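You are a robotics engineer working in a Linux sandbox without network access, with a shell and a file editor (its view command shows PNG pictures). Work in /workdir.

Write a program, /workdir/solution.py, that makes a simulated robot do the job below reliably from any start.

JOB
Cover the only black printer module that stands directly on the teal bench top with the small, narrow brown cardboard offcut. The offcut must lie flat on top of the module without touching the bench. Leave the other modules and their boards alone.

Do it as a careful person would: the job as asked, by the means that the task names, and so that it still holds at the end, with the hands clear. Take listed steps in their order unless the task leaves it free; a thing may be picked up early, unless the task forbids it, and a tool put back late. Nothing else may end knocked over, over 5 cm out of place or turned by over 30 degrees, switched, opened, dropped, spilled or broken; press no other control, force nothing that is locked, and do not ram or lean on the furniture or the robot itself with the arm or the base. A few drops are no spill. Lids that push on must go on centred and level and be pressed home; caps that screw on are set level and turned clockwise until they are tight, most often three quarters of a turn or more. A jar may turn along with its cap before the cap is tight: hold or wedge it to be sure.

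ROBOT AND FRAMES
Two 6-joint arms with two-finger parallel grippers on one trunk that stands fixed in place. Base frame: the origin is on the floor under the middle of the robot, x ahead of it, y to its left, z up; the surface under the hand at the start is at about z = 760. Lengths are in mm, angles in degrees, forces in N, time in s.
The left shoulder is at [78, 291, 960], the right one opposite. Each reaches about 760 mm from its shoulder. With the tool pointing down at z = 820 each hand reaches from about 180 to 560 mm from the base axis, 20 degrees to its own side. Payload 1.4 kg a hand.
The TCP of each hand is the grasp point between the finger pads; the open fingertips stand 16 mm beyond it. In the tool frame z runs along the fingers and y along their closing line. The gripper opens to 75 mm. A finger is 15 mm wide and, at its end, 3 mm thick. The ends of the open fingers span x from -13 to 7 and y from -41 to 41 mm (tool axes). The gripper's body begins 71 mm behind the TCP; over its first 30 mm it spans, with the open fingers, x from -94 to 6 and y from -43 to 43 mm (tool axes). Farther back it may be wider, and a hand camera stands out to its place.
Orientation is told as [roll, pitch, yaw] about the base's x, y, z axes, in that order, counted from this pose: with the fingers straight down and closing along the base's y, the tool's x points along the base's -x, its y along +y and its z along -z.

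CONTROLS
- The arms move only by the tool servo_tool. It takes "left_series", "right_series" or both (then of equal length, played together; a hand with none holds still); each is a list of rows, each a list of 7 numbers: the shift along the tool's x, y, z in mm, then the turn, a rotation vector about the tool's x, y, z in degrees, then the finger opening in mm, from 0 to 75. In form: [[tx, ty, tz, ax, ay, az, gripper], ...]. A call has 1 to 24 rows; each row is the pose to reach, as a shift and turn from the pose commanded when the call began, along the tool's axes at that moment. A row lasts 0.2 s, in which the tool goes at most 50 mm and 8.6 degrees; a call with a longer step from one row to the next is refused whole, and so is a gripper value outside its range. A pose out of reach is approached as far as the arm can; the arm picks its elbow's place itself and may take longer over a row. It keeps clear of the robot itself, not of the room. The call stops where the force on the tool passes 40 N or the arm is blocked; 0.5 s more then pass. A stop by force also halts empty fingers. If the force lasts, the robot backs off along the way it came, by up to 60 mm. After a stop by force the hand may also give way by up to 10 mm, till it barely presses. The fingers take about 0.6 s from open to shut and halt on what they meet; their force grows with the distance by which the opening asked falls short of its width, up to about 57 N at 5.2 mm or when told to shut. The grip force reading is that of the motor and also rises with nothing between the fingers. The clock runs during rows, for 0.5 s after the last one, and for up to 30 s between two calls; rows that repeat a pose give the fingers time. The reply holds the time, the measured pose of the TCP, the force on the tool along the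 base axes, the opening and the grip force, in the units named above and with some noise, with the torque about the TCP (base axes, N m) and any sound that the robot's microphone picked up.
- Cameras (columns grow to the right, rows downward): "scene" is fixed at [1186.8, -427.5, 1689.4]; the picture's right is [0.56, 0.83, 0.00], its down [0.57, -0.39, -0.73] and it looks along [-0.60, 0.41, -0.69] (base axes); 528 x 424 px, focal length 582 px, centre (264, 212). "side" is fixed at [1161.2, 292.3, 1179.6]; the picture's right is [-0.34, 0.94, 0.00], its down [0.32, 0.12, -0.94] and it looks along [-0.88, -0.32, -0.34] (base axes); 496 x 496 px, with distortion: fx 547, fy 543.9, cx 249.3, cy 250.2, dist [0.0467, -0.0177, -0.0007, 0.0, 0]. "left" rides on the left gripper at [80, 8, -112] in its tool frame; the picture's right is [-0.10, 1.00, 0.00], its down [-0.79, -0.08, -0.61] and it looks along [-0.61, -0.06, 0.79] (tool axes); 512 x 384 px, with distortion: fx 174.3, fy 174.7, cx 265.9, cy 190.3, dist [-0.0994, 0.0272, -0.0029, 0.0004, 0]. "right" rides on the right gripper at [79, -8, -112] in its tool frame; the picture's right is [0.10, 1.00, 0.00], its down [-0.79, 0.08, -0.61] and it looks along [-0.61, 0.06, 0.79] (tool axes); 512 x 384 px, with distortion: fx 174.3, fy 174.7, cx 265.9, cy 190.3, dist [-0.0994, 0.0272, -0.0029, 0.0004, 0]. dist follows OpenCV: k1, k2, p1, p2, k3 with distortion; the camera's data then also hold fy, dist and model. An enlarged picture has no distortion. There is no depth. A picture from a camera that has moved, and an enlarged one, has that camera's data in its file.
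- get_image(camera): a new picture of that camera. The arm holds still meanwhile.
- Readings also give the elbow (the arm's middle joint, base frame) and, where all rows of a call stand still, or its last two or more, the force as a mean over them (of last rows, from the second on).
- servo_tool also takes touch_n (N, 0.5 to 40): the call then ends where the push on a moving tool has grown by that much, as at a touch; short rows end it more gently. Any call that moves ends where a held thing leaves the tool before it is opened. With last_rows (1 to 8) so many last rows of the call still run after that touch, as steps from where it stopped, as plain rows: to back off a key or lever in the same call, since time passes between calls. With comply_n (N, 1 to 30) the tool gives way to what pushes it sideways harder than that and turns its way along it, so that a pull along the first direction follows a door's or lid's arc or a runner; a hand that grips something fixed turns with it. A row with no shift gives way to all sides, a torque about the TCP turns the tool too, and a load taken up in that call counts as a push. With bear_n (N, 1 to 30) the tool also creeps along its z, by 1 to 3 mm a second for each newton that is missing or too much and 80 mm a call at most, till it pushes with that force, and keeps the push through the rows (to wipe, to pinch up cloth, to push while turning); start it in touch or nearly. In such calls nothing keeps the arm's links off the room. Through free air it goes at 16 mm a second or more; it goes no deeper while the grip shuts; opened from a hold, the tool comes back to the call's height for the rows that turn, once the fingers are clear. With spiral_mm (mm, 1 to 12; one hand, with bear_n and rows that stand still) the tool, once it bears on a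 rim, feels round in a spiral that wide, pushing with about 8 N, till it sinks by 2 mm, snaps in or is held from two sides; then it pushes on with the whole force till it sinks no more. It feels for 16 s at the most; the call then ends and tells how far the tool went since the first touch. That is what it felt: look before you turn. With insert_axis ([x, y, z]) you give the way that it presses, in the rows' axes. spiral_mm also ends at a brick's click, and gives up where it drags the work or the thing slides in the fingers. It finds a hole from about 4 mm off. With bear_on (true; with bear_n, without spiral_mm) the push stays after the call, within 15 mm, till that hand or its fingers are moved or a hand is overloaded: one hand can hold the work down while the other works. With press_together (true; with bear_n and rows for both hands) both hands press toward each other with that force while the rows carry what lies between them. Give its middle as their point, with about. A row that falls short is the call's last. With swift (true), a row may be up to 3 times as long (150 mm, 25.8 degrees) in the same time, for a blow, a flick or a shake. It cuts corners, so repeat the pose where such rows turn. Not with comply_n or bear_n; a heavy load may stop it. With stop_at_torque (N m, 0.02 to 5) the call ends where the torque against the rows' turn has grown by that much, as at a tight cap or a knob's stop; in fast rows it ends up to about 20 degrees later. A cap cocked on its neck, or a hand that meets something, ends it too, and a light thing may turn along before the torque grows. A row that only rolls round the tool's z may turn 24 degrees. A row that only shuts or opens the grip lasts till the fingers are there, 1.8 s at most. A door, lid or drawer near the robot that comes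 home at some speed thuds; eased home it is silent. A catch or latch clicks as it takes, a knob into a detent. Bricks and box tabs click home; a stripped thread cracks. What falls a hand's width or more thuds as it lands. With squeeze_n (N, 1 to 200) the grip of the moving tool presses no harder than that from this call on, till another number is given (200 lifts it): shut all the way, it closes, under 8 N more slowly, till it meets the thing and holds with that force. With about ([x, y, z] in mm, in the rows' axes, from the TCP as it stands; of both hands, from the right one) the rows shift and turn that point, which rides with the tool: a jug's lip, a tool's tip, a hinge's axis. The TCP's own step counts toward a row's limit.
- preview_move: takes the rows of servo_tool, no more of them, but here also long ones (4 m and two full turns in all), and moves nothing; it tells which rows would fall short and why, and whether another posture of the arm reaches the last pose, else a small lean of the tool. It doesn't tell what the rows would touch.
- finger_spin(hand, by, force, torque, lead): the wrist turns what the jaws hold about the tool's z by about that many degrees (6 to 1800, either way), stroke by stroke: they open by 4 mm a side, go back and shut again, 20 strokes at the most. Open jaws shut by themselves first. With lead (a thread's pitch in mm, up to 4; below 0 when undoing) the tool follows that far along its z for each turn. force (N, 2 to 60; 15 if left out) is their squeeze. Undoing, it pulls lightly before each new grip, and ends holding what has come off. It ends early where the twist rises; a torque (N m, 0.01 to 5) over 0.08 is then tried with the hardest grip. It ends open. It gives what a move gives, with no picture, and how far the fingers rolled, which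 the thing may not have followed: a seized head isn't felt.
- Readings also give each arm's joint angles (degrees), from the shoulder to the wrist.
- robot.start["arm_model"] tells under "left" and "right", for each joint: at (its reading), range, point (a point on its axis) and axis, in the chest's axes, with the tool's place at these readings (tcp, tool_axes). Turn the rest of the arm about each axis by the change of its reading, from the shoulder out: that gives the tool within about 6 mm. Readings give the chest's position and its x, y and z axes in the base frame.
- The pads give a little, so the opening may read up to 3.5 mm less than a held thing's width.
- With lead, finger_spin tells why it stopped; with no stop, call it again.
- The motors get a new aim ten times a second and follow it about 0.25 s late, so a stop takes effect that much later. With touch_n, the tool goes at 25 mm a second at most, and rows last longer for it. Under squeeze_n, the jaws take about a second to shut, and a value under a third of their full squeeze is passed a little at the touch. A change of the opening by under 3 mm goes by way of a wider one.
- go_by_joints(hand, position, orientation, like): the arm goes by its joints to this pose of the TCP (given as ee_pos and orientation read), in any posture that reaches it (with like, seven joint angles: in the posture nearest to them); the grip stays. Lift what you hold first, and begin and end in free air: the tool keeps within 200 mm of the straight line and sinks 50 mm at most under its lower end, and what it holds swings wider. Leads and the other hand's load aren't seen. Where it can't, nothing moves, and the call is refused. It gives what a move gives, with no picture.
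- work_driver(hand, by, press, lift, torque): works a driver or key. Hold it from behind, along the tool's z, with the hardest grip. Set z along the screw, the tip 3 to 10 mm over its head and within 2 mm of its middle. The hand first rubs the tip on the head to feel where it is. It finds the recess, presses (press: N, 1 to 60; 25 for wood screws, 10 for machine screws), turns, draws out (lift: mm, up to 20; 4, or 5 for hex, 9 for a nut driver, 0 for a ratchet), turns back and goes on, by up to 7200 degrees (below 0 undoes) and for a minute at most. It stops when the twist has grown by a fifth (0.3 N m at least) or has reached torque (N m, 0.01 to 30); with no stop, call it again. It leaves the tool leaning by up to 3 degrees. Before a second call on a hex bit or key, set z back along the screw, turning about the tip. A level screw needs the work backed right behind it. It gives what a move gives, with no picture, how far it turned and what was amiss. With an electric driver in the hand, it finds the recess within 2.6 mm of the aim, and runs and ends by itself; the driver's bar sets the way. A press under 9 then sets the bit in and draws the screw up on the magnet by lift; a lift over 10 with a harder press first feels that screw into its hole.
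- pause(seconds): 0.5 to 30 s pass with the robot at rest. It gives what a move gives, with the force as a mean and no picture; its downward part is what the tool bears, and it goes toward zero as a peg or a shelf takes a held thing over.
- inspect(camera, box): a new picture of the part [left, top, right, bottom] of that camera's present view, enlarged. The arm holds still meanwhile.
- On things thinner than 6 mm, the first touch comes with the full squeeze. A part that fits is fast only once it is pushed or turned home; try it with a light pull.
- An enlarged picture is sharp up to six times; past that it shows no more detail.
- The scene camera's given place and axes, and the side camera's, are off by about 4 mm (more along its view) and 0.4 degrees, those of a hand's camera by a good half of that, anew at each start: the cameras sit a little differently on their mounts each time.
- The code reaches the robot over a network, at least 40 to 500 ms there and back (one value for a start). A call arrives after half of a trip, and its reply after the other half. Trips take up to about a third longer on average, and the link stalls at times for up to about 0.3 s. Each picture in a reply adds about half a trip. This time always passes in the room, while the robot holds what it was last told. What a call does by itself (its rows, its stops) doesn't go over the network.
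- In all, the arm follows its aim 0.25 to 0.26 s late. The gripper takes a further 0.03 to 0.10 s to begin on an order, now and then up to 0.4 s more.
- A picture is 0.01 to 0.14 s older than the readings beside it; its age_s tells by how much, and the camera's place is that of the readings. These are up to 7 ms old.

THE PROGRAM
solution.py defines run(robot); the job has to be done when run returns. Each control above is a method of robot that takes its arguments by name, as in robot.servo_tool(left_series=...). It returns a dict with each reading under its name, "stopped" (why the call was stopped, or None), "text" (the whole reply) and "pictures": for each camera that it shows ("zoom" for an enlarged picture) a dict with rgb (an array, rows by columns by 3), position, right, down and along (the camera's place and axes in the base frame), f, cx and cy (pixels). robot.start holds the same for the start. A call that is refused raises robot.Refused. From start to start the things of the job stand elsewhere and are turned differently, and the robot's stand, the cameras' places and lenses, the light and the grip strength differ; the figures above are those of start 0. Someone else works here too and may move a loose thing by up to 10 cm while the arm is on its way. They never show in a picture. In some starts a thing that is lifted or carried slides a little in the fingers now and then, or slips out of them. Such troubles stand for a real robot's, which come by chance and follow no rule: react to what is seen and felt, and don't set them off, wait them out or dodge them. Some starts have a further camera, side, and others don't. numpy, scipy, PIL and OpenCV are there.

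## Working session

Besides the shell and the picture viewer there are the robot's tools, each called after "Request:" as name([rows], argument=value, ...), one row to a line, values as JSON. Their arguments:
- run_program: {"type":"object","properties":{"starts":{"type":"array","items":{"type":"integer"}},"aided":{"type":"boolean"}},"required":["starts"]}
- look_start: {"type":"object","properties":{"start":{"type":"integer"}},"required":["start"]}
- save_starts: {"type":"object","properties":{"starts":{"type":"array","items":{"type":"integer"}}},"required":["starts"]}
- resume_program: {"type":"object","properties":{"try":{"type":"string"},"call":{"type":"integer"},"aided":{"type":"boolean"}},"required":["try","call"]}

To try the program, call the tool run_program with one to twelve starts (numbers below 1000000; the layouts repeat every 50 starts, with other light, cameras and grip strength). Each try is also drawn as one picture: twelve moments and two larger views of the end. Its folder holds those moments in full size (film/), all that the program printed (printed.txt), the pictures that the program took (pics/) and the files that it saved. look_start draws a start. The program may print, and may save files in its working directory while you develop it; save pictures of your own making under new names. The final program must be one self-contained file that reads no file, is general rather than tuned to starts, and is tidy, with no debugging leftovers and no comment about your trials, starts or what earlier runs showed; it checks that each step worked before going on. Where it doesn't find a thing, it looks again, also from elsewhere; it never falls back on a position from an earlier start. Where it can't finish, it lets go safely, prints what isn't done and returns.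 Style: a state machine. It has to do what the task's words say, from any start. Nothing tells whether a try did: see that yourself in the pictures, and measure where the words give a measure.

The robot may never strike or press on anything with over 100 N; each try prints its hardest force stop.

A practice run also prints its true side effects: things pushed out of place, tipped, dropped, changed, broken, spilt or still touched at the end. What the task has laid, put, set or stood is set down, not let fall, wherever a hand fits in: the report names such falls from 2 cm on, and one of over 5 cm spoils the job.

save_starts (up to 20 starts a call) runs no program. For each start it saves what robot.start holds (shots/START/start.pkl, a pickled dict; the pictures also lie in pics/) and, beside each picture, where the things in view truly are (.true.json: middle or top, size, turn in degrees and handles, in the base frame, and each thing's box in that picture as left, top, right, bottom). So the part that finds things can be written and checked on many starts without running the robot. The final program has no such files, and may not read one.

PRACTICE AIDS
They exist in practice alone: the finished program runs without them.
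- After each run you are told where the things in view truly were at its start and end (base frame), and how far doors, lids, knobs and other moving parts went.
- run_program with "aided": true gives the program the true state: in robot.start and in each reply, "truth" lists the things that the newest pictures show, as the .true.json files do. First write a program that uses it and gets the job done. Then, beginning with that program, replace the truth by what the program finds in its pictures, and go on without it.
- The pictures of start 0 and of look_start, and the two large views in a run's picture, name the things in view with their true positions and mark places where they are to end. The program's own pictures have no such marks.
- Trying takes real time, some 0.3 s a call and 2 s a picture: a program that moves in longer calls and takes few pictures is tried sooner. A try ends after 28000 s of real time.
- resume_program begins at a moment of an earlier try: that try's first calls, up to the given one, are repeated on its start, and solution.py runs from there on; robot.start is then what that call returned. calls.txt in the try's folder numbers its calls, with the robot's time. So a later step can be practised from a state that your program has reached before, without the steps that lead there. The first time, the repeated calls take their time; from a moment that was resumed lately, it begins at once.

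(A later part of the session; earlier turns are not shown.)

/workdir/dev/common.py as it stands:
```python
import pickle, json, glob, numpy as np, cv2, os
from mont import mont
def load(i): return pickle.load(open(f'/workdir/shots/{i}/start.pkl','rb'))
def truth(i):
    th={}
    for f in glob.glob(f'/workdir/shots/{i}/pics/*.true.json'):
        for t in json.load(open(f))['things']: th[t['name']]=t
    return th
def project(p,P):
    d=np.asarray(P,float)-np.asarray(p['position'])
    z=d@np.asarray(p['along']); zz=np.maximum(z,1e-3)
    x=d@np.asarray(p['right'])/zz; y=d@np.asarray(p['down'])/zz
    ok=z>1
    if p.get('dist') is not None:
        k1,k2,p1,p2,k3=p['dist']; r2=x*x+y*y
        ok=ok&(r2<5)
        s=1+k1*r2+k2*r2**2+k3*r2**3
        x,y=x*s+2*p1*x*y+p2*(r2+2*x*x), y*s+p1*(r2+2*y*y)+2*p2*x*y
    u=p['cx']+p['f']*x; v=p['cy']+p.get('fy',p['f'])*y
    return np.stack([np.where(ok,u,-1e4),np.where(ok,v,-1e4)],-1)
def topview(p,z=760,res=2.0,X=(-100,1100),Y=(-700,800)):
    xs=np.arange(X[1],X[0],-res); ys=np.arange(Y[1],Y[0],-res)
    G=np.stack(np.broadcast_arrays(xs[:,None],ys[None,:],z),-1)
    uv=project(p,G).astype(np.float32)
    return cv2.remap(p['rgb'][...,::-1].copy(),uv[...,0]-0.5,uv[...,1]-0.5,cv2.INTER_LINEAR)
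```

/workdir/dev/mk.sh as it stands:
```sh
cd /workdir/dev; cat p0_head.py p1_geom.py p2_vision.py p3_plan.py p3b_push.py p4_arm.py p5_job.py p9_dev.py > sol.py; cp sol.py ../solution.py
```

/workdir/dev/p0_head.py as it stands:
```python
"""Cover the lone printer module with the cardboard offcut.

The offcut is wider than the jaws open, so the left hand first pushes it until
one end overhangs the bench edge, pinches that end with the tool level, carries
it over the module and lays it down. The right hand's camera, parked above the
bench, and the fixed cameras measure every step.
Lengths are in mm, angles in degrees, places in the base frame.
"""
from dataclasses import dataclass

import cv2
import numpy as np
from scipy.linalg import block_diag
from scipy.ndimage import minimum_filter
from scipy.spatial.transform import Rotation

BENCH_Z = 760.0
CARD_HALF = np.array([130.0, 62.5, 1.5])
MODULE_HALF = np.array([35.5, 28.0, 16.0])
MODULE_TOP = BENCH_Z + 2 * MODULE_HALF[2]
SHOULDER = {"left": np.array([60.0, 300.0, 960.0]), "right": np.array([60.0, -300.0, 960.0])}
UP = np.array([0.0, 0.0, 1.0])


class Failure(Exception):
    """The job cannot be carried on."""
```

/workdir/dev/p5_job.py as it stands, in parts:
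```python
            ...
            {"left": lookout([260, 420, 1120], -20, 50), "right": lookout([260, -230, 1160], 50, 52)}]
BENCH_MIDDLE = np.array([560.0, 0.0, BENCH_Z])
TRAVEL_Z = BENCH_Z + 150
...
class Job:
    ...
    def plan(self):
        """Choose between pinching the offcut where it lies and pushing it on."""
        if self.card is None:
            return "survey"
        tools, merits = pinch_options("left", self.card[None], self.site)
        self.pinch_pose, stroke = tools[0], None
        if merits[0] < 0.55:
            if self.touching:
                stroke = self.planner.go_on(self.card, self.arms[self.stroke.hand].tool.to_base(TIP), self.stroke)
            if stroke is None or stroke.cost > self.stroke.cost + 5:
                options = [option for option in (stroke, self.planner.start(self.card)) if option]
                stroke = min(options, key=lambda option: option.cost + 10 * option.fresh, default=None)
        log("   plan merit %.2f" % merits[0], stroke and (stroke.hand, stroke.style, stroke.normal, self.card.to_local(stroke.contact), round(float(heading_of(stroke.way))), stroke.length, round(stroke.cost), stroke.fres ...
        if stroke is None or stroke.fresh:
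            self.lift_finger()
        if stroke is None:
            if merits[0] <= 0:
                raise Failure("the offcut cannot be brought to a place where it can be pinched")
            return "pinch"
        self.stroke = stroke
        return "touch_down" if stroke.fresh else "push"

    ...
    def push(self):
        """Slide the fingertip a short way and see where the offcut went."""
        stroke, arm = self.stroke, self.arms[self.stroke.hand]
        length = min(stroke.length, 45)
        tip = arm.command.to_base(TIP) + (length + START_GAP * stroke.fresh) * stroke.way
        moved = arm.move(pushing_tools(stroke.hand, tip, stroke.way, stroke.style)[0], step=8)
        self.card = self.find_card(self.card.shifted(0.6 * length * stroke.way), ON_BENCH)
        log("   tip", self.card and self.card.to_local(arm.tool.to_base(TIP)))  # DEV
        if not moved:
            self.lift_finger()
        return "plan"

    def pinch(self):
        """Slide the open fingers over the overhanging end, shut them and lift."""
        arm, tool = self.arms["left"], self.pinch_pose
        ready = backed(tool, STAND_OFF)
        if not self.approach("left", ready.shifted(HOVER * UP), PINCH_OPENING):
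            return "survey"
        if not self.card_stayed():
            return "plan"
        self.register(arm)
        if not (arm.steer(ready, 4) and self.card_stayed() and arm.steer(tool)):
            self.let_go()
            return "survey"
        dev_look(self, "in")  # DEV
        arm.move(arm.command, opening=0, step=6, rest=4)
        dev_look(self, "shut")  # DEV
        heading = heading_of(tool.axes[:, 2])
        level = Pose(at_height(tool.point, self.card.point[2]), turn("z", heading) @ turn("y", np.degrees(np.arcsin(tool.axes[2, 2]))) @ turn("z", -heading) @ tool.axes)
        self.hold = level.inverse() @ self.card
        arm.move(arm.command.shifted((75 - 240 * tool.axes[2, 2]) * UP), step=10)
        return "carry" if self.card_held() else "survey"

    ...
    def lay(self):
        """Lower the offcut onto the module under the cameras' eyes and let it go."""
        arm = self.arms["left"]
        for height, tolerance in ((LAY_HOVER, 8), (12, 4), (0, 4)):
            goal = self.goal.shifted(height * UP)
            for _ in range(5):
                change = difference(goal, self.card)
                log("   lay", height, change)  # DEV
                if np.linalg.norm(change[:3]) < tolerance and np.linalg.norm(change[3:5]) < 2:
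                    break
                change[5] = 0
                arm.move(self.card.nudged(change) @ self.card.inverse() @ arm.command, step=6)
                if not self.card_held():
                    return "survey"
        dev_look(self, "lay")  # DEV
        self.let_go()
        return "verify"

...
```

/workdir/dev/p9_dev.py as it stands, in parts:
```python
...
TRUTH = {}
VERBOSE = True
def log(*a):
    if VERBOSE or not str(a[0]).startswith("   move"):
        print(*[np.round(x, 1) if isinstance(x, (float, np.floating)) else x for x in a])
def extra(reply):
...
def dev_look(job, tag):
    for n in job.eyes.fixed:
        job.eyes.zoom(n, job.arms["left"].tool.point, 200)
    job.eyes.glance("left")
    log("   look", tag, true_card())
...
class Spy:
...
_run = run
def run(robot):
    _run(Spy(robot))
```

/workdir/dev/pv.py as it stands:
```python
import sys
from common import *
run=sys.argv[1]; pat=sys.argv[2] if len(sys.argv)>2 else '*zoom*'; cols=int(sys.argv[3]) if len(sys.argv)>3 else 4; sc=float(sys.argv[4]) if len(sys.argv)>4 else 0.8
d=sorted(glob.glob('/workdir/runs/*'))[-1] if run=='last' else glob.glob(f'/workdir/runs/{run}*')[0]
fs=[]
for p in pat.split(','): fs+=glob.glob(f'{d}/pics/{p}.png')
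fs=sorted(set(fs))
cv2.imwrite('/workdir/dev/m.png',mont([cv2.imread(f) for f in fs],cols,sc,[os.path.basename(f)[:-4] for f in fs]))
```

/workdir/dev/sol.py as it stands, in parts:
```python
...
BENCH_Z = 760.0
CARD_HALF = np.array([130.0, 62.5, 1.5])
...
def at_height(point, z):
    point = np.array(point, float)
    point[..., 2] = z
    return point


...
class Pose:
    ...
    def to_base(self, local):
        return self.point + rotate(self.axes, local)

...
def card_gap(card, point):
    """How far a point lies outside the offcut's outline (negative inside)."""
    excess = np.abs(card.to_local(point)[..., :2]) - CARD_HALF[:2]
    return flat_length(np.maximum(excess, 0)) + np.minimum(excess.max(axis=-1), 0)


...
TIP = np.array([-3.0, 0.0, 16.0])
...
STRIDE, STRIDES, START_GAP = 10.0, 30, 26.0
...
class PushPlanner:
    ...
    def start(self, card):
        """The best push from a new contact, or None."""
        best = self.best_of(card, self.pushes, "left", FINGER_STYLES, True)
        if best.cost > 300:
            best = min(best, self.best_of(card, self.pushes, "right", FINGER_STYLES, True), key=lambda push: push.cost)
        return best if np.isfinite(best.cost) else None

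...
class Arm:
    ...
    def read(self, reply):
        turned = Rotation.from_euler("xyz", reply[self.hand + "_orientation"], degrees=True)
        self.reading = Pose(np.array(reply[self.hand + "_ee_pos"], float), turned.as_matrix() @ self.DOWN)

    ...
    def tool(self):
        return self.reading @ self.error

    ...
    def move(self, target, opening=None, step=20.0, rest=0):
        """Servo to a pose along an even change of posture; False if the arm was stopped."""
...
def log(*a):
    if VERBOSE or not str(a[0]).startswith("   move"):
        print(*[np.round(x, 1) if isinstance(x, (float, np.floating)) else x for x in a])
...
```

View /workdir/runs/011_start1/film.png

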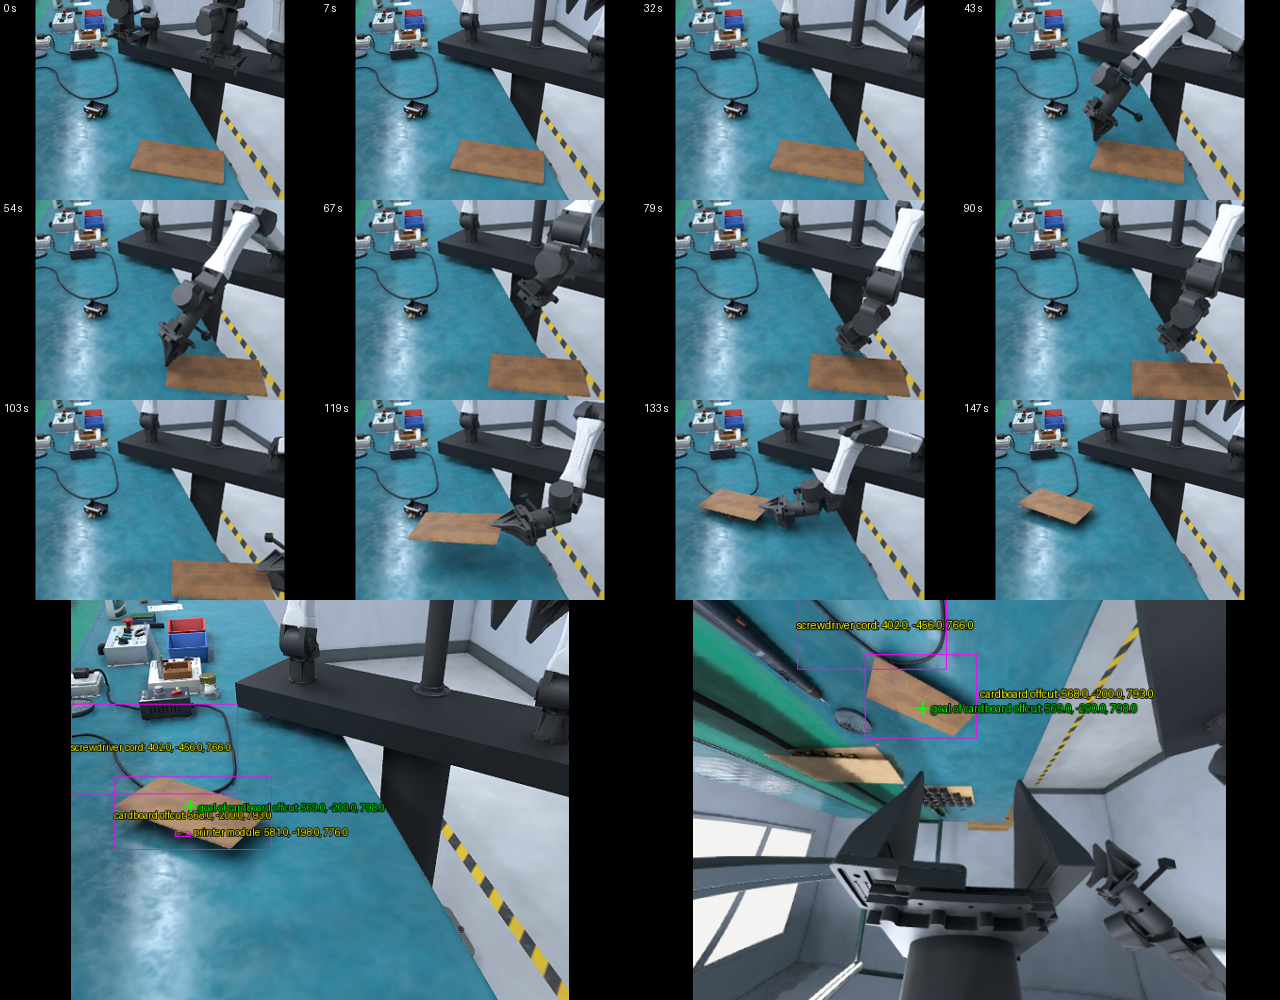

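```bash
cd /workdir; sed -n 76,125p runs/011_start1/printed.txt | cut -c1-190; ls runs/011_start1/pics | tail -45 | grep png | tr '\n' ' '
```

```text
   move left 85.6 [576.2 252.1 775.4] lag [-10.9 -19.7  19.1  -4.1   2.5  -0.8] F [-9.3, -2.7, 4.5] j [-1.7 65.6 52.4 48.7 67.  -2.3]  
   card [622.  300.9 760. ] 0.0 (650, 48, -16) err [-1.  -0.1 -1. ] 0.3 0 ['scene', 'side', 'right']
   tip [-28.9  62.1   3.6]
STATE plan
   plan merit 0.72 None
   move left 88.3 [574.  246.2 775.9] lag [ 6.2  4.3 19.6 -1.3 -1.   0.4] F [6.3, 2.7, 6.0] j [-0.2 59.9 63.2 39.4 70.4 -0.3]  
   move left 90.1 [561.8 237.2 793.4] lag [-0.8  1.5 -7.9  0.2  0.6 -0.3] F [4.4, 0.7, -2.2] j [ 1.3 56.7 64.6 42.7 72.   0.1]  
   move left 92.0 [561.  236.8 900.7] lag [-1.6  1.1 -9.3  0.2  1.  -0.1] F [-7.7, 0.1, -3.1] j [ 1.3 52.7 47.3 64.2 72.1  0.4]  
STATE pinch
   move left 93.0 [561.6 236.4 902.3] lag [-1.   0.7 -7.7  0.2  0.8 -0.2] F [-1.9, 0.1, -1.0] j [ 1.4 52.7 47.  64.4 72.1  0.3]  
   move left 96.2 [500.5 412.8 849.7] lag [-2.1 -1.9  1.7 -0.1  0.3 -0.1] F [-3.6, -2.0, 3.4] j [-35.9  46.7 118.1 -46.1  26.1  64. ]  
   card [622.  301.1 760. ] 0.0 (650, 48, -16) err [-1.   0.1 -1. ] 0.3 0 ['scene', 'side', 'right']
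   register True [-4.1  0.7 -0.   1.4 -2.3 -0.6]
   move left 100.4 [507.6 416.1 764.3] lag [-1.2  0.2  3.   0.2 -0.1 -0.2] F [-3.7, -0.3, 4.2] j [-35.6  64.3 110.  -54.4  26.9  64.9]  
   card [622.  301.2 760. ] 0.0 (650, 48, -16) err [-1.   0.2 -1. ] 0.2 0 ['scene', 'side', 'right']
   move left 103.3 [554.4 384.6 764.6] lag [-0.8 -1.2  4.6  0.3 -0.4 -0.1] F [-3.2, -0.8, 3.7] j [-28.5  67.  103.8 -56.4  33.4  71.6]  
   look in (array([623., 301., 761.]), 119.0, 0)
   move left 107.5 [559.8 387.7 779.3] lag [0. 0. 0. 0. 0. 0.] F [-0.3, 0.1, -0.4] j [-28.8  67.1 102.4 -59.8  31.4  73.5] stopped in row 9 (left hand): the held thing left the tool; the com
   look shut (array([626., 302., 770.]), 118.0, 4)
   move left 111.9 [561.7 387.7 894.3] lag [ 1.9  0.  -9.9 -0.5  1.5  0.2] F [3.7, 1.6, -3.6] j [-28.6  45.4 108.5 -42.5  31.8  73.2]  
   card [624.7 303.9 873.2] 10.3 (654, 48, -17) err [-1.3  0.9 -1.8] -0.1 10 ['scene', 'side', 'right']
   grip [108.1  19.9   2.3] tilt 10.3 [-2.6  0.9 -2.4 -0.1  0.5 -0.1]
STATE carry
   module [ 568.6 -202.4  776. ] err [ 2.7 -2.4] edge None {'right': array([-9.8,  1.3, -6. ,  2. , -0.7, -2.2]), 'left': array([-4.8,  1.9, -5.8,  1.4, -2.3, -0.6])}
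   lay merit [0.9]
   move left 118.9 [609.9 147.1 878.4] lag [ 0.7 -0.2 -5.2 -0.2  1.6  0.4] F [-6.4, 0.8, 2.8] j [  1.1  52.2 102.1 -50.2  49.   80.8]  
   move left 123.5 [542.1 -95.3 871.4] lag [ 2.5  1.9 -3.9  0.4  1.1  0.1] F [-4.4, 3.0, 3.0] j [ 29.1  59.7  94.1 -56.5  64.6  87.2]  
   card [ 568.3 -201.   852.7] 7.1 (254, 361, -40) err [-0.7 -2.  -1.3] -0.3 7 ['scene', 'side', 'right']
   grip [111.4  20.8   4.3] tilt 7.1 [ 0.7 -2.8 -4.4  1.1 -0.1 -0.2]
STATE lay
   lay 35.0 [  0.4  -1.5 -20.4  -2.    1.7   0.5]
   move left 126.1 [543.2 -96.4 849.6] lag [ 2.6  1.5 -2.5  0.5  1.2  0.5] F [-3.7, 2.7, 2.8] j [ 29.2  64.3  92.2 -59.8  64.9  90.1]  
   card [ 569.6 -202.5  832.9] 6.2 (254, 363, -40) err [-0.4 -2.5 -2.1] -0.0 6 ['scene', 'side', 'right']
   grip [111.6  20.7   4.8] tilt 6.2 [-0.1 -0.1 -0.6  0.1  0.1  0. ]
   lay 35.0 [-1.   0.1 -0.7 -0.1 -0.2 -0. ]
   lay 12 [ -1.    0.1 -23.7  -0.1  -0.2  -0. ]
   move left 129.0 [542.1 -97.5 825. ] lag [ 2.6  0.3 -3.1  0.6  1.5  0.4] F [-2.9, 2.5, 2.7] j [ 29.3  68.7  90.1 -62.1  65.   90.2]  
   card [ 569.1 -202.9  808.9] 6.1 (253, 363, -40) err [ 0.1 -1.9 -2.1] -0.1 6 ['scene', 'side', 'right']
   grip [110.9  21.4   4.5] tilt 6.1 [ 0.7  0.8  0.4  0.  -0.2  0. ]
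   lay 12 [-0.5  0.5  0.4 -0.1 -0.1  0.1]
   lay 0 [ -0.5   0.5 -11.6  -0.1  -0.1   0.1]
   move left 131.2 [540.9 -97.2 813.7] lag [ 1.9  0.1 -2.6  0.6  1.6  0.4] F [-3.0, 1.7, 3.0] j [ 29.4  70.7  89.4 -63.3  65.   90.2]  
   card [ 568.1 -202.4  797. ] 6.2 (253, 362, -40) err [ 0.1 -2.4 -2. ] -0.0 6 ['scene', 'side', 'right']
   grip [110.8  21.5   4.8] tilt 6.2 [ 0.3  0.2 -0.5  0.1  0.1  0.1]
   lay 0 [ 0.5 -0.   0.2 -0.1 -0.2 -0. ]
   look lay (array([ 568., -200.,  799.]), 95.0, 6)
   move left 137.1 [541.6 -97.4 815.5] lag [ 2.6 -0.1 -0.8  0.   1.   0.5] F [-0.8, 1.4, 0.9] j [ 29.4  71.   89.1 -64.2  65.   90.4]  
   move left 139.5 [505.3 -49.3 805.5] lag [  0.8  -1.1 -10.8   0.5   1.9   0.6] F [4.1, -2.1, -5.4] j [ 26.2  66.7 105.5 -75.2  62.   90. ]  
   move left 141.2 [508.7 -49.9 904.1] lag [ 4.2 -1.7 -5.9  0.   0.9  0.6] F [3.8, -2.1, -3.8] j [ 26.   48.6 111.4 -64.2  61.8  90. ]  
STATE verify
129_zoom.png 130_zoom.png 131_zoom.png 135_zoom.png 136_zoom.png 137_zoom.png 140_zoom.png 141_zoom.png 142_zoom.png 144_zoom.png 145_zoom.png 146_zoom.png 148_zoom.png 149_zoom.png 150_zoom.png 151_zoom.png 152_side.png 154_left.png 162_zoom.png 163_zoom.png 164_left.png 165_zoom.png 166_zoom.png 
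```

```bash
cd /workdir; grep -n "held thing" runs/011_start1/calls.txt runs/011_start1/printed.txt | cut -c1-600; cd dev; python3 pv.py last '09[89]*,10*,11*,15*' 6 0.62; ls ../runs/011_start1/pics | grep png | sed -n 50,80p | tr '\n' ' '
```

```text
runs/011_start1/printed.txt:93:   move left 107.5 [559.8 387.7 779.3] lag [0. 0. 0. 0. 0. 0.] F [-0.3, 0.1, -0.4] j [-28.8  67.1 102.4 -59.8  31.4  73.5] stopped in row 9 (left hand): the held thing left the tool; the commanded pose is now the measured one 
081_zoom.png 083_zoom.png 084_zoom.png 086_zoom.png 087_zoom.png 088_zoom.png 090_zoom.png 091_zoom.png 093_zoom.png 095_zoom.png 096_zoom.png 097_zoom.png 106_zoom.png 107_zoom.png 108_zoom.png 109_left.png 110_zoom.png 112_zoom.png 113_zoom.png 114_zoom.png 117_zoom.png 118_zoom.png 119_left.png 121_zoom.png 122_zoom.png 123_left.png 126_zoom.png 127_zoom.png 128_zoom.png 129_zoom.png 130_zoom.png 
```

View /workdir/dev/m.png

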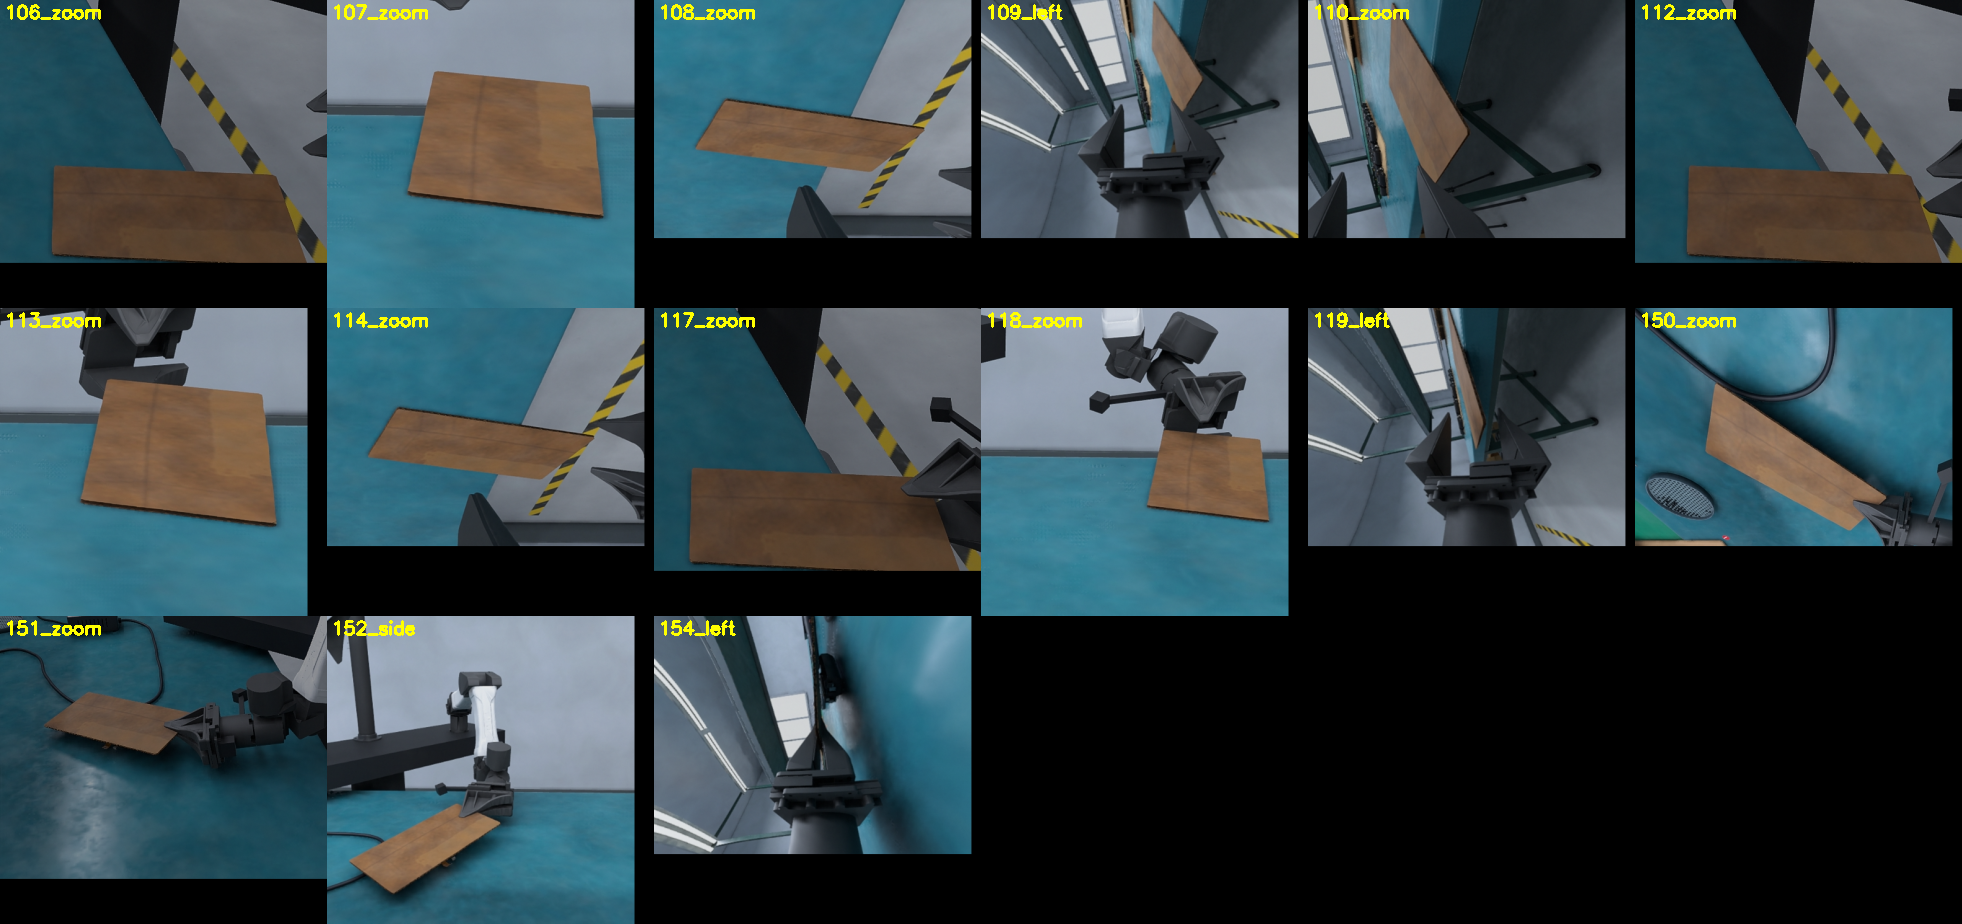

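```bash
cd /workdir/dev
python3 - <<'E'
s=open('p5_job.py').read()
s=s.replace("BENCH_MIDDLE = np.array([560.0, 0.0, BENCH_Z])","BENCH_MIDDLE = np.array([560.0, 0.0, BENCH_Z + CARD_HALF[2]])\nPRESS_LAG = 14.0")
s=s.replace("if merits[0] < 0.55:","if merits[0] < (0.5 if self.touching else 0.35):")
s=s.replace('''                options = [option for option in (stroke, self.planner.start(self.card)) if option]
''','''                options = [option for option in (stroke, merits[0] < 0.35 and self.planner.start(self.card)) if option]
''')
s=s.replace('''        tip = arm.command.to_base(TIP) + (length + START_GAP * stroke.fresh) * stroke.way
''','''        gap = max(card_gap(self.card, arm.tool.to_base(TIP)) - 6, 0) + 10 * stroke.fresh
        tip = at_height(arm.command.to_base(TIP) + (length + gap) * stroke.way, arm.reading.to_base(TIP)[2] - PRESS_LAG)
''')
s=s.replace('''        arm.move(arm.command, opening=0, step=6, rest=4)
''','''        arm.move(arm.command, opening=0, step=6)
        arm.move(arm.command, opening=0, rest=3)
''')
s=s.replace('''        dev_look(self, "in")  # DEV\n''','').replace('''        dev_look(self, "shut")  # DEV\n''','').replace('''        dev_look(self, "lay")  # DEV\n''','')
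open('p5_job.py','w').write(s)
s=open('p9_dev.py').read()
s=s.replace('''    if VERBOSE or not str(a[0]).startswith("   move"):
        print(*[np.round(x, 1) if isinstance(x, (float, np.floating)) else x for x in a])''','''    if a[0] == "STATE":
        STATES.append(a[1])
    with open("log.txt", "a") as f:
        print(*[np.round(x, 1) if isinstance(x, (float, np.floating)) else x for x in a], file=f)''')
s=s.replace("VERBOSE = True","STATES = []")
s=s.replace('''    _run(Spy(robot))''','''    STATES.clear(); TRUTH.clear()
    _run(Spy(robot))
    print("".join({"survey": "S", "plan": "", "touch_down": "T", "push": ".", "pinch": "P", "carry": "C", "lay": "L", "verify": "V"}.get(x, "[" + x + "]") for x in STATES))''')
open('p9_dev.py','w').write(s)
E
sh mk.sh
```

```text
(no output)
```

Request:
run_program(starts=[0,2,4,12], aided=true)

```text
start 0: the program ran to its end; ended at 216 s after 199 calls; force stops 0; side effects: none; picture: runs/012_start0/film.png
truly, at the start (base frame, mm): cardboard offcut middle [470.0, 135.0, 761.0], turned -15.0 degrees; printer module middle [593.0, -142.0, 776.0], turned 162.0 degrees; screwdriver cord middle [332.0, -456.0, 766.0]
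truly, at the end (base frame, mm): cardboard offcut middle [599.0, -130.0, 793.0], turned -59.0 degrees; printer module middle [593.0, -142.0, 776.0], turned 162.0 degrees; screwdriver cord middle [332.0, -456.0, 766.0]
The offcut lies flat on the module.
ST....T..T.....T..PCLV

start 2: the program ran to its end; ended at 278 s after 209 calls; force stops 0; side effects: none; picture: runs/012_start2/film.png
truly, at the start (base frame, mm): cardboard offcut middle [409.0, 1.0, 761.0], turned 110.0 degrees; printer module middle [472.0, -221.0, 776.0], turned -89.0 degrees; small module board middle [483.0, -221.0, 761.0], turned -89.0 degrees; screwdriver cord middle [332.0, -527.0, 766.0]
truly, at the end (base frame, mm): cardboard offcut middle [460.0, -222.0, 793.0], turned 108.0 degrees; printer module middle [472.0, -221.0, 776.0], turned -89.0 degrees; small module board middle [483.0, -221.0, 761.0], turned -89.0 degrees
The offcut lies flat on the module.
ST..T.T..T......T..PCLV

start 4: the program ran to its end; ended at 246 s after 193 calls; force stops 0; side effects: none; picture: runs/012_start4/film.png
truly, at the start (base frame, mm): cardboard offcut middle [387.0, 54.0, 761.0], turned 31.0 degrees; printer module middle [692.0, -133.0, 776.0], turned -98.0 degrees; screwdriver cord middle [367.0, -491.0, 766.0]
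truly, at the end (base frame, mm): cardboard offcut middle [677.0, -131.0, 793.0], turned 8.0 degrees; printer module middle [692.0, -133.0, 776.0], turned -98.0 degrees; screwdriver cord middle [367.0, -491.0, 766.0]
The offcut lies flat on the module.
ST....T..T.....T..PCLV

start 12: the program ran to its end; ended at 90 s after 46 calls; force stops 0; side effects: none; picture: runs/012_start12/film.png
truly, at the start (base frame, mm): cardboard offcut middle [692.0, 214.0, 761.0], turned 35.0 degrees; printer module middle [725.0, -255.0, 776.0], turned -146.0 degrees; screwdriver cord middle [438.0, -491.0, 766.0]
truly, at the end (base frame, mm): cardboard offcut middle [668.0, 269.0, 761.0], turned 24.0 degrees; printer module middle [725.0, -255.0, 776.0], turned -146.0 degrees
Not done: the module is not covered, because the offcut cannot be brought to a place where it can be pinched.
ST..
```

```bash
cd /workdir/runs; cat > ../dev/lg.sh <<'E'
# usage: lg.sh RUNDIR : compact log
grep -v "^   move\|STATE plan\|STATE push" /workdir/runs/$1/log.txt | sed "s/np.float64//g; s/np.int64//g; s/array//g; s/\['scene', 'side', 'right'\]/ok/; s/  */ /g" | awk '/^ tip/{printf " |%s", $0; next} /^ plan/{printf " |%s", $0; next} {printf "\n%s", $0}' | cut -c1-${2:-220}
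E
sh ../dev/lg.sh 012_start12;  sh ../dev/lg.sh 012_start2 | head -42
```

```text
STATE survey
 card [691.4 217.2 761.5] 0.0 None err [-0.6 3.2 0.5] 0.3 0 ['scene', 'side', 'left']
 module [ 719. -242.2 776. ] err [-2.2 -3.5] edge (-44.9, 230, 106) {'right': ([0., 0., 0., 0., 0., 0.]), 'left': ([-4.2, 3.5, -1.2, -1. , 1.7, 1.5])} | plan merit -2.82 ('left', ([15, 22, 80]), (90), ([-100. , -62.5, -1
STATE touch_down
 card [691.9 217.1 761.5] 0.0 (642, 107, 80) err [-0.1 3.1 0.5] 0.3 0 ['scene', 'side']
 register True [-0.8 5.3 -4.3 -0.7 1.7 1.1]
 down [ 3.7 -1.8 -0.3]
 card [692.2 217.1 761.5] 0.0 (642, 107, 80) err [0.2 3.1 0.5] 0.3 0 ['scene', 'side']
 card [674.9 243.8 761.5] 0.0 (649, 76, 77) err [ 0.9 3.8 -0.5] -0.2 0 ['scene', 'side'] | tip [-96.6 -66.5 -1.6] | plan merit -1.96 ('left', ([15, 22, 80]), (90), ([-96.6, -62.5, -1.5]), 113, (40.0), 122, False)
 card [668.9 270.3 761.5] 0.0 (664, 53, 70) err [ 0.9 3.3 -0.5] -0.1 0 ok | tip [-93.4 -64.8 -2.5] | plan merit -1.05 None

STATE survey
 card [404.3 -1.9 761.5] 0.0 None err [-4.7 -2.9 0.5] 0.4 0 ['scene', 'side', 'left']
 module [ 455.3 -220.9 776. ] err [-0.3 -6.2] edge (-44.8, 181, 108) {'right': ([0., 0., 0., 0., 0., 0.]), 'left': ([-3.3, -1.4, 2.2, 0.1, 1.8, 1. ])} | plan merit -1.25 ('left', ([15, 22, 0]), (-90), ([-50. , 62.5, -1.5
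STATE touch_down
 card [403.3 -2. 761.5] 0.0 (283, 107, -25) err [-5.7 -3. 0.5] 0.5 0 ['scene', 'side']
 register True [-6. 4. -2.2 1.6 0.5 0.5]
 down [ 0.2 -0.6 4.3]
 card [403.1 -2. 761.5] 0.0 (283, 107, -25) err [-5.9 -3. 0.5] 0.5 0 ['scene', 'side']
 card [415.7 8.2 761.5] 0.0 (299, 109, -22) err [-7.3 -2.8 0.5] 0.4 0 ['scene', 'side'] | tip [-40.3 60. 3.6] | plan merit -1.28 ('left', ([15, 22, 0]), (-90), ([-40.3, 62.5, -1.5]), 50, (160.0), 141, False)
 card [424.8 15.3 761.5] 0.0 (310, 110, -21) err [-5.2 -1.7 0.5] -0.1 0 ok | tip [-22.7 22. 4.2] | plan merit -1.37 ('left', ([30, 22, 0]), (-90), ([-50. , 62.5, -1.5]), 24, (80.0), 182, True)
STATE touch_down
 card [425.6 15.5 761.5] 0.0 (311, 111, -21) err [-5.4 -2.5 0.5] -0.0 0 ok
 register True [-4.1 4.7 -2.3 1.6 0.6 0.8]
 down [ 0.1 -0.5 4.7]
 card [425.5 15.4 761.5] 0.0 (311, 111, -21) err [-5.5 -2.6 0.5] -0.0 0 ok
 card [433.6 19.7 761.5] 0.0 (319, 113, -20) err [-4.4 -2.3 0.5] 0.3 0 ok | tip [-54.2 42.3 5.3] | plan merit -1.56 ('left', ([30, 22, 0]), (-90), ([-50. , 62.5, -1.5]), 25, (80.0), 180, True)
STATE touch_down
 card [433.8 19.5 761.5] 0.0 (319, 114, -20) err [-4.2 -1.5 0.5] 0.3 0 ok
 register True [-3.4 4.4 -2.4 1.6 0.6 0.9]
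 down [-0.2 -0.5 4.3]
 card [433.8 19.5 761.5] 0.0 (319, 114, -20) err [-4.2 -1.5 0.5] 0.3 0 ok
 card [443.3 25. 761.5] 0.0 (330, 117, -18) err [-3.7 -2. 0.5] 0.0 0 ok | tip [-54. 45.3 5.1] | plan merit -1.75 ('left', ([30, 22, 0]), (-90), ([-54. , 62.5, -1.5]), 25, (80.0), 136, False)
 card [453.4 29.1 761.5] 0.0 (340, 121, -17) err [-3.6 -1.9 0.5] 0.5 0 ok | tip [-55.9 8.9 5. ] | plan merit -1.85 ('left', ([30, 22, 0]), (-90), ([-50. , 62.5, -1.5]), 28, (80.0), 176, True)
STATE touch_down
 card [453.6 29.1 761.5] 0.0 (340, 121, -17) err [-3.4 -1.9 0.5] 0.6 0 ok
 register True [-2.7 3.9 -2.5 1.6 0.7 1. ]
 down [ 0.3 -0.5 4.3]
 card [453.5 29. 761.5] 0.0 (340, 121, -17) err [-3.5 -2. 0.5] 0.6 0 ok
 card [475.7 46.9 761.5] 0.0 (368, 124, -11) err [-3.3 -2.1 0.5] 0.2 0 ok | tip [-51.8 61.2 2.2] | plan merit -2.27 ('left', ([30, 22, 0]), (-90), ([-51.8, 62.5, -1.5]), 52, (160.0), 127, False)
 card [493. 65.8 761.5] 0.0 (394, 123, -4) err [-3. -1.2 0.5] 0.2 0 ok | tip [-49.4 59.5 3.3] | plan merit -2.28 ('left', ([30, 22, 0]), (-90), ([-49.4, 62.5, -1.5]), 52, (120.0), 121, False)
 card [520.4 106.2 761.5] 0.0 (442, 114, 7) err [-3.6 -1.8 0.5] -0.1 0 ok | tip [-40.1 59.7 2.2] | plan merit -1.51 ('left', ([30, 22, 0]), (-90), ([-40.1, 62.5, -1.5]), 64, (120.0), 111, False)
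 card [529.7 133.7 761.5] 0.0 (468, 101, 14) err [-3.3 -2.3 0.5] -0.0 0 ok | tip [-39.6 58.5 2.5] | plan merit -0.45 ('left', ([30, 22, 0]), (-90), ([-39.6, 62.5, -1.5]), 76, (80.0), 105, False)
 card [535.7 177. 761.5] 0.0 (503, 75, 24) err [-3.3 -2. -0.5] -0.2 0 ok | tip [-39.2 58. 3.5] | plan merit -0.06 ('left', ([30, 22, 0]), (-90), ([-39.2, 62.5, -1.5]), 52, (40.0), 99, False)
 card [554.5 218.5 761.5] 0.0 (546, 59, 25) err [-3.5 -2.5 0.5] -0.3 0 ok | tip [-38.8 58.2 2.3] | plan merit 0.26 ('left', ([30, 22, 0]), (-90), ([50. , 62.5, -1.5]), 55, (80.0), 91, True)
STATE touch_down
 card [555.2 219.2 761.5] 0.0 (547, 59, 25) err [-2.8 -2.8 0.5] 0.6 0 ok
 register True [-3.6 -1.3 0. 0.4 1.6 0.8]
 down [ 0.6 -1.7 4.5]
 card [555.2 219.1 761.5] 0.0 (547, 59, 25) err [-2.8 -2.9 0.5] 0.6 0 ok
 card [570.3 241.3 761.5] 0.0 (573, 54, 18) err [-2.7 -1.7 0.5] 0.5 0 ok | tip [39.5 61.2 2.6] | plan merit 0.31 ('left', ([30, 22, 0]), (-90), ([39.5, 62.5, -1.5]), 55, (50.0), 38, False)
 card [587.5 261.5 761.5] 0.0 (599, 52, 14) err [-2.5 -2.5 0.5] -0.3 0 ok | tip [29.4 45.8 5. ] | plan merit 0.74 None
```

```bash
cd /workdir/runs; grep -A1 -B0 "STATE push" 012_start2/log.txt | grep move | cut -c1-150; sh ../dev/lg.sh 012_start0 | grep tip | cut -c1-200 | sed 's/761.5\] 0.0//; s/err.*| tip/tip/'; sh ../dev/lg.sh 012_start4 | grep tip | cut -c1-200 | sed 's/761.5\] 0.0//; s/err.*| tip/tip/'; cd ../dev; python3 pv.py 012_start2 '00*,01[0-3]*' 5 0.7
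```

```text
   move left 51.3 [382.7 -46.1 779.8] lag [-12.7 -16.9  13.8  -3.2   1.8  -1.5] F [-3.8, -0.7, 2.4] j [38.  51.6 79.9 33.  62.5 -4.5]  
   move left 55.1 [419.4  -7.8 780.5] lag [ -4.3 -12.9  13.9  -2.9   0.4  -0.7] F [-8.6, 2.4, 5.2] j [32.  52.7 77.1 36.3 63.6 -5.1]  
   move left 93.4 [421.1 -41.8 781.5] lag [-10.7 -11.9  15.3  -3.    1.9  -1.2] F [-7.0, 2.4, 3.4] j [35.3 53.1 76.7 30.5 64.2 -3. ]  
   move left 120.9 [429.2 -38.  781.6] lag [-10.4 -11.4  15.7  -2.7   2.   -0.9] F [-5.0, 1.1, 3.7] j [34.4 53.9 75.2 31.3 64.4 -2.7]  
   move left 124.7 [472.5 -19.2 781.7] lag [ -7.3 -11.2  13.4  -2.5   0.8  -1. ] F [-7.7, 2.4, 3.3] j [30.6 59.6 63.4 38.2 66.2 -2.9]  
   move left 155.3 [454.4 -24.4 778.9] lag [-6.8 -8.2 12.9 -2.3  1.1 -0.6] F [-6.1, 1.8, 2.9] j [31.8 56.2 71.2 32.8 65.2 -2.9]  
   move left 158.9 [479.3  -2.7 779. ] lag [ -8.  -22.5  15.1  -4.1   0.5  -2.4] F [2.8, -4.4, 2.6] j [27.  52.  82.4 17.2 61.2 -1.3]  
   move left 162.6 [513.2  41.4 778.3] lag [ -1.6 -12.9  12.2  -2.4  -0.3  -1.1] F [-7.5, 0.2, 2.8] j [21.7 54.2 76.9 22.9 63.5 -2. ]  
   move left 166.3 [530.6  70.8 778.1] lag [ -2.9 -23.5  13.9  -4.4   0.1  -2.5] F [5.2, -3.7, 4.5] j [17.1 53.2 80.8 17.  60.7 -1. ]  
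   move left 170.1 [546.9 116.2 778.8] lag [  3.4 -21.2  14.5  -4.   -1.4  -2.5] F [4.7, -3.1, 1.2] j [11.8 50.3 87.5  9.3 61.  -0.7]  
   move left 174.0 [568.4 155.9 779. ] lag [ -1.5 -11.4  11.4  -1.9  -0.6  -0.7] F [-7.3, -0.9, 1.8] j [ 8.7 59.8 64.  35.5 66.1 -2.7]  
   move left 203.2 [504.2 213.1 776.6] lag [ -5.5 -13.3  12.9  -3.4   0.6  -0.8] F [-6.1, -0.8, 5.0] j [ 2.3 45.6 92.  24.  64.4 -3.7]  
   move left 206.8 [534.7 246.1 779.3] lag [ -0.8 -16.2  16.1  -3.5  -0.3  -0.9] F [-10.3, -3.0, 5.9] j [-1.5 50.6 81.4 30.3 65.6 -3.2]  
 card [474.5 160.1  (448, 91, 29) tip [19.1 65.1 -3.5] | plan merit -1.05 ('left', ([ 0, 12, 0]), (-90), ([19.1, 62.5, -1.5]), 69, (120.0), 292, False)
 card [492.1 204.1  (492, 72, 24) tip [19.6 62.3 -4.4] | plan merit -0.77 ('left', ([ 0, 12, 0]), (-90), ([19.6, 62.5, -1.5]), 63, (80.0), 271, False)
 card [508.6 241.  (530, 58, 23) tip [20.6 60.5 -4.5] | plan merit -0.25 ('left', ([ 0, 12, 0]), (-90), ([20.6, 62.5, -1.5]), 57, (40.0), 285, False)
 card [527. 273.7  (566, 48, 23) tip [19.5 59.1 -4.8] | plan merit -0.24 ('left', ([15, 22, 0]), (-90), ([50. , 62.5, -1.5]), 53, (30.0), 286, True)
 card [538.3 289.5  (585, 45, 23) tip [52.9 65.5 -5.5] | plan merit -0.22 ('left', ([15, 22, 0]), (-90), ([52.9, 62.5, -1.5]), 41, (10.0), 257, False)
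 card [546.4 297.4  (596, 45, 22) tip [52.2 66.3 -6. ] | plan merit 0.30 ('left', ([42, 0, 0]), (90), ([-100. , -62.5, -1.5]), -83, (10.0), 285, True)
 card [547. 297.7  (597, 45, 21) tip [-98.5 -67. 5.3] | plan merit 0.37 ('left', ([42, 0, 0]), (90), ([-98.5, -62.5, -1.5]), -83, (10.0), 245, False)
 card [545.9 293.4  (593, 47, 19) tip [-103. -63.8 5.7] | plan merit 0.43 ('left', ([42, 0, 0]), (90), ([-103. , -62.5, -1.5]), -89, (10.0), 264, False)
 card [544.7 290.  (590, 49, 17) tip [-104.3 -65.2 5.9] | plan merit 0.38 ('left', ([42, 0, 0]), (90), ([-104.3, -62.5, -1.5]), -95, (30.0), 262, False)
 card [540.7 280.9  (581, 52, 11) tip [-112.3 -63.7 6.5] | plan merit 0.07 ('left', ([42, 0, 0]), (90), ([-112.3, -62.5, -1.5]), -95, (10.0), 254, False)
 card [538.3 276.4  (576, 54, 9) tip [-112. -68.6 6.5] | plan merit -0.10 ('left', ([ 0, 12, 0]), (-90), ([25. , 62.5, -1.5]), 69, (10.0), 280, True)
 card [537.8 275.6  (575, 54, 8) tip [24.4 71.3 -7.4] | plan merit -0.01 ('left', ([ 0, 12, 0]), (-90), ([24.4, 62.5, -1.5]), 69, (10.0), 240, False)
 card [541.2 282.6  (582, 52, 8) tip [26.8 65.4 -7.7] | plan merit 0.39 None
 card [412.4 76.3  (345, 54, 77) tip [-129.2 -19. -1.5] | plan merit -3.05 ('left', ([15, 22, 0]), (0), ([-130. , -19. , -1.5]), 46, (280.0), 144, False)
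 card [447.2 104.9  (390, 58, 79) tip [-129.4 -8.3 -2.4] | plan merit -2.29 ('left', ([15, 22, 0]), (0), ([-130. , -8.3, -1.5]), 46, (240.0), 137, False)
 card [460.7 116.5  (408, 60, 79) tip [-113.3 2. -1. ] | plan merit -1.98 ('left', ([15, 22, 0]), (0), ([-130. , 2. , -1.5]), 46, (200.0), 131, False)
 card [466.1 122.5  (416, 59, 79) tip [-76.3 10.8 -1.4] | plan merit -1.80 ('left', ([15, 22, 0]), (0), ([-130. , 0. , -1.5]), 49, (200.0), 169, True)
 card [472.6 128.6  (425, 59, 79) tip [-112.5 6. 1.1] | plan merit -1.61 ('left', ([15, 22, 0]), (0), ([-130. , 6. , -1.5]), 43, (200.0), 134, False)
 card [479.1 135.4  (434, 59, 79) tip [-76.2 14.7 0.7] | plan merit -1.41 ('left', ([15, 22, 0]), (0), ([-130. , 0. , -1.5]), 49, (200.0), 169, True)
 card [510. 157.7  (472, 65, 79) tip [-133.4 8.5 -1.2] | plan merit -1.74 ('left', ([15, 22, 0]), (0), ([-130. , 8.5, -1.5]), 49, (160.0), 121, False)
 card [546. 183.2  (515, 73, 78) tip [-133.4 16.1 -1.7] | plan merit -2.32 ('left', ([15, 22, 0]), (0), ([-130. , 16.1, -1.5]), 49, (120.0), 113, False)
 card [577.8 204.1  (553, 81, 76) tip [-134.4 23.2 -2.4] | plan merit -2.21 ('left', ([15, 22, 0]), (0), ([-130. , 23.2, -1.5]), 49, (80.0), 107, False)
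 card [609.2 222.  (588, 90, 72) tip [-136.2 31.6 -2.9] | plan merit -2.28 ('left', ([15, 22, 0]), (0), ([-130. , 31.6, -1.5]), 43, (40.0), 104, False)
 card [641.8 239.7  (623, 101, 69) tip [-137.7 35.6 -2.3] | plan merit -2.71 ('left', ([30, 0, 0]), (90), ([-75. , -62.5, -1.5]), 99, (100.0), 92, True)
 card [641.9 255.  (634, 90, 65) tip [-63.2 -65.1 1.7] | plan merit -1.74 ('left', ([30, 0, 0]), (90), ([-63.2, -62.5, -1.5]), 111, (70.0), 50, False)
 card [640.8 292.8  (660, 62, 53) tip [-59.9 -62.7 1.4] | plan merit 0.58 None
```

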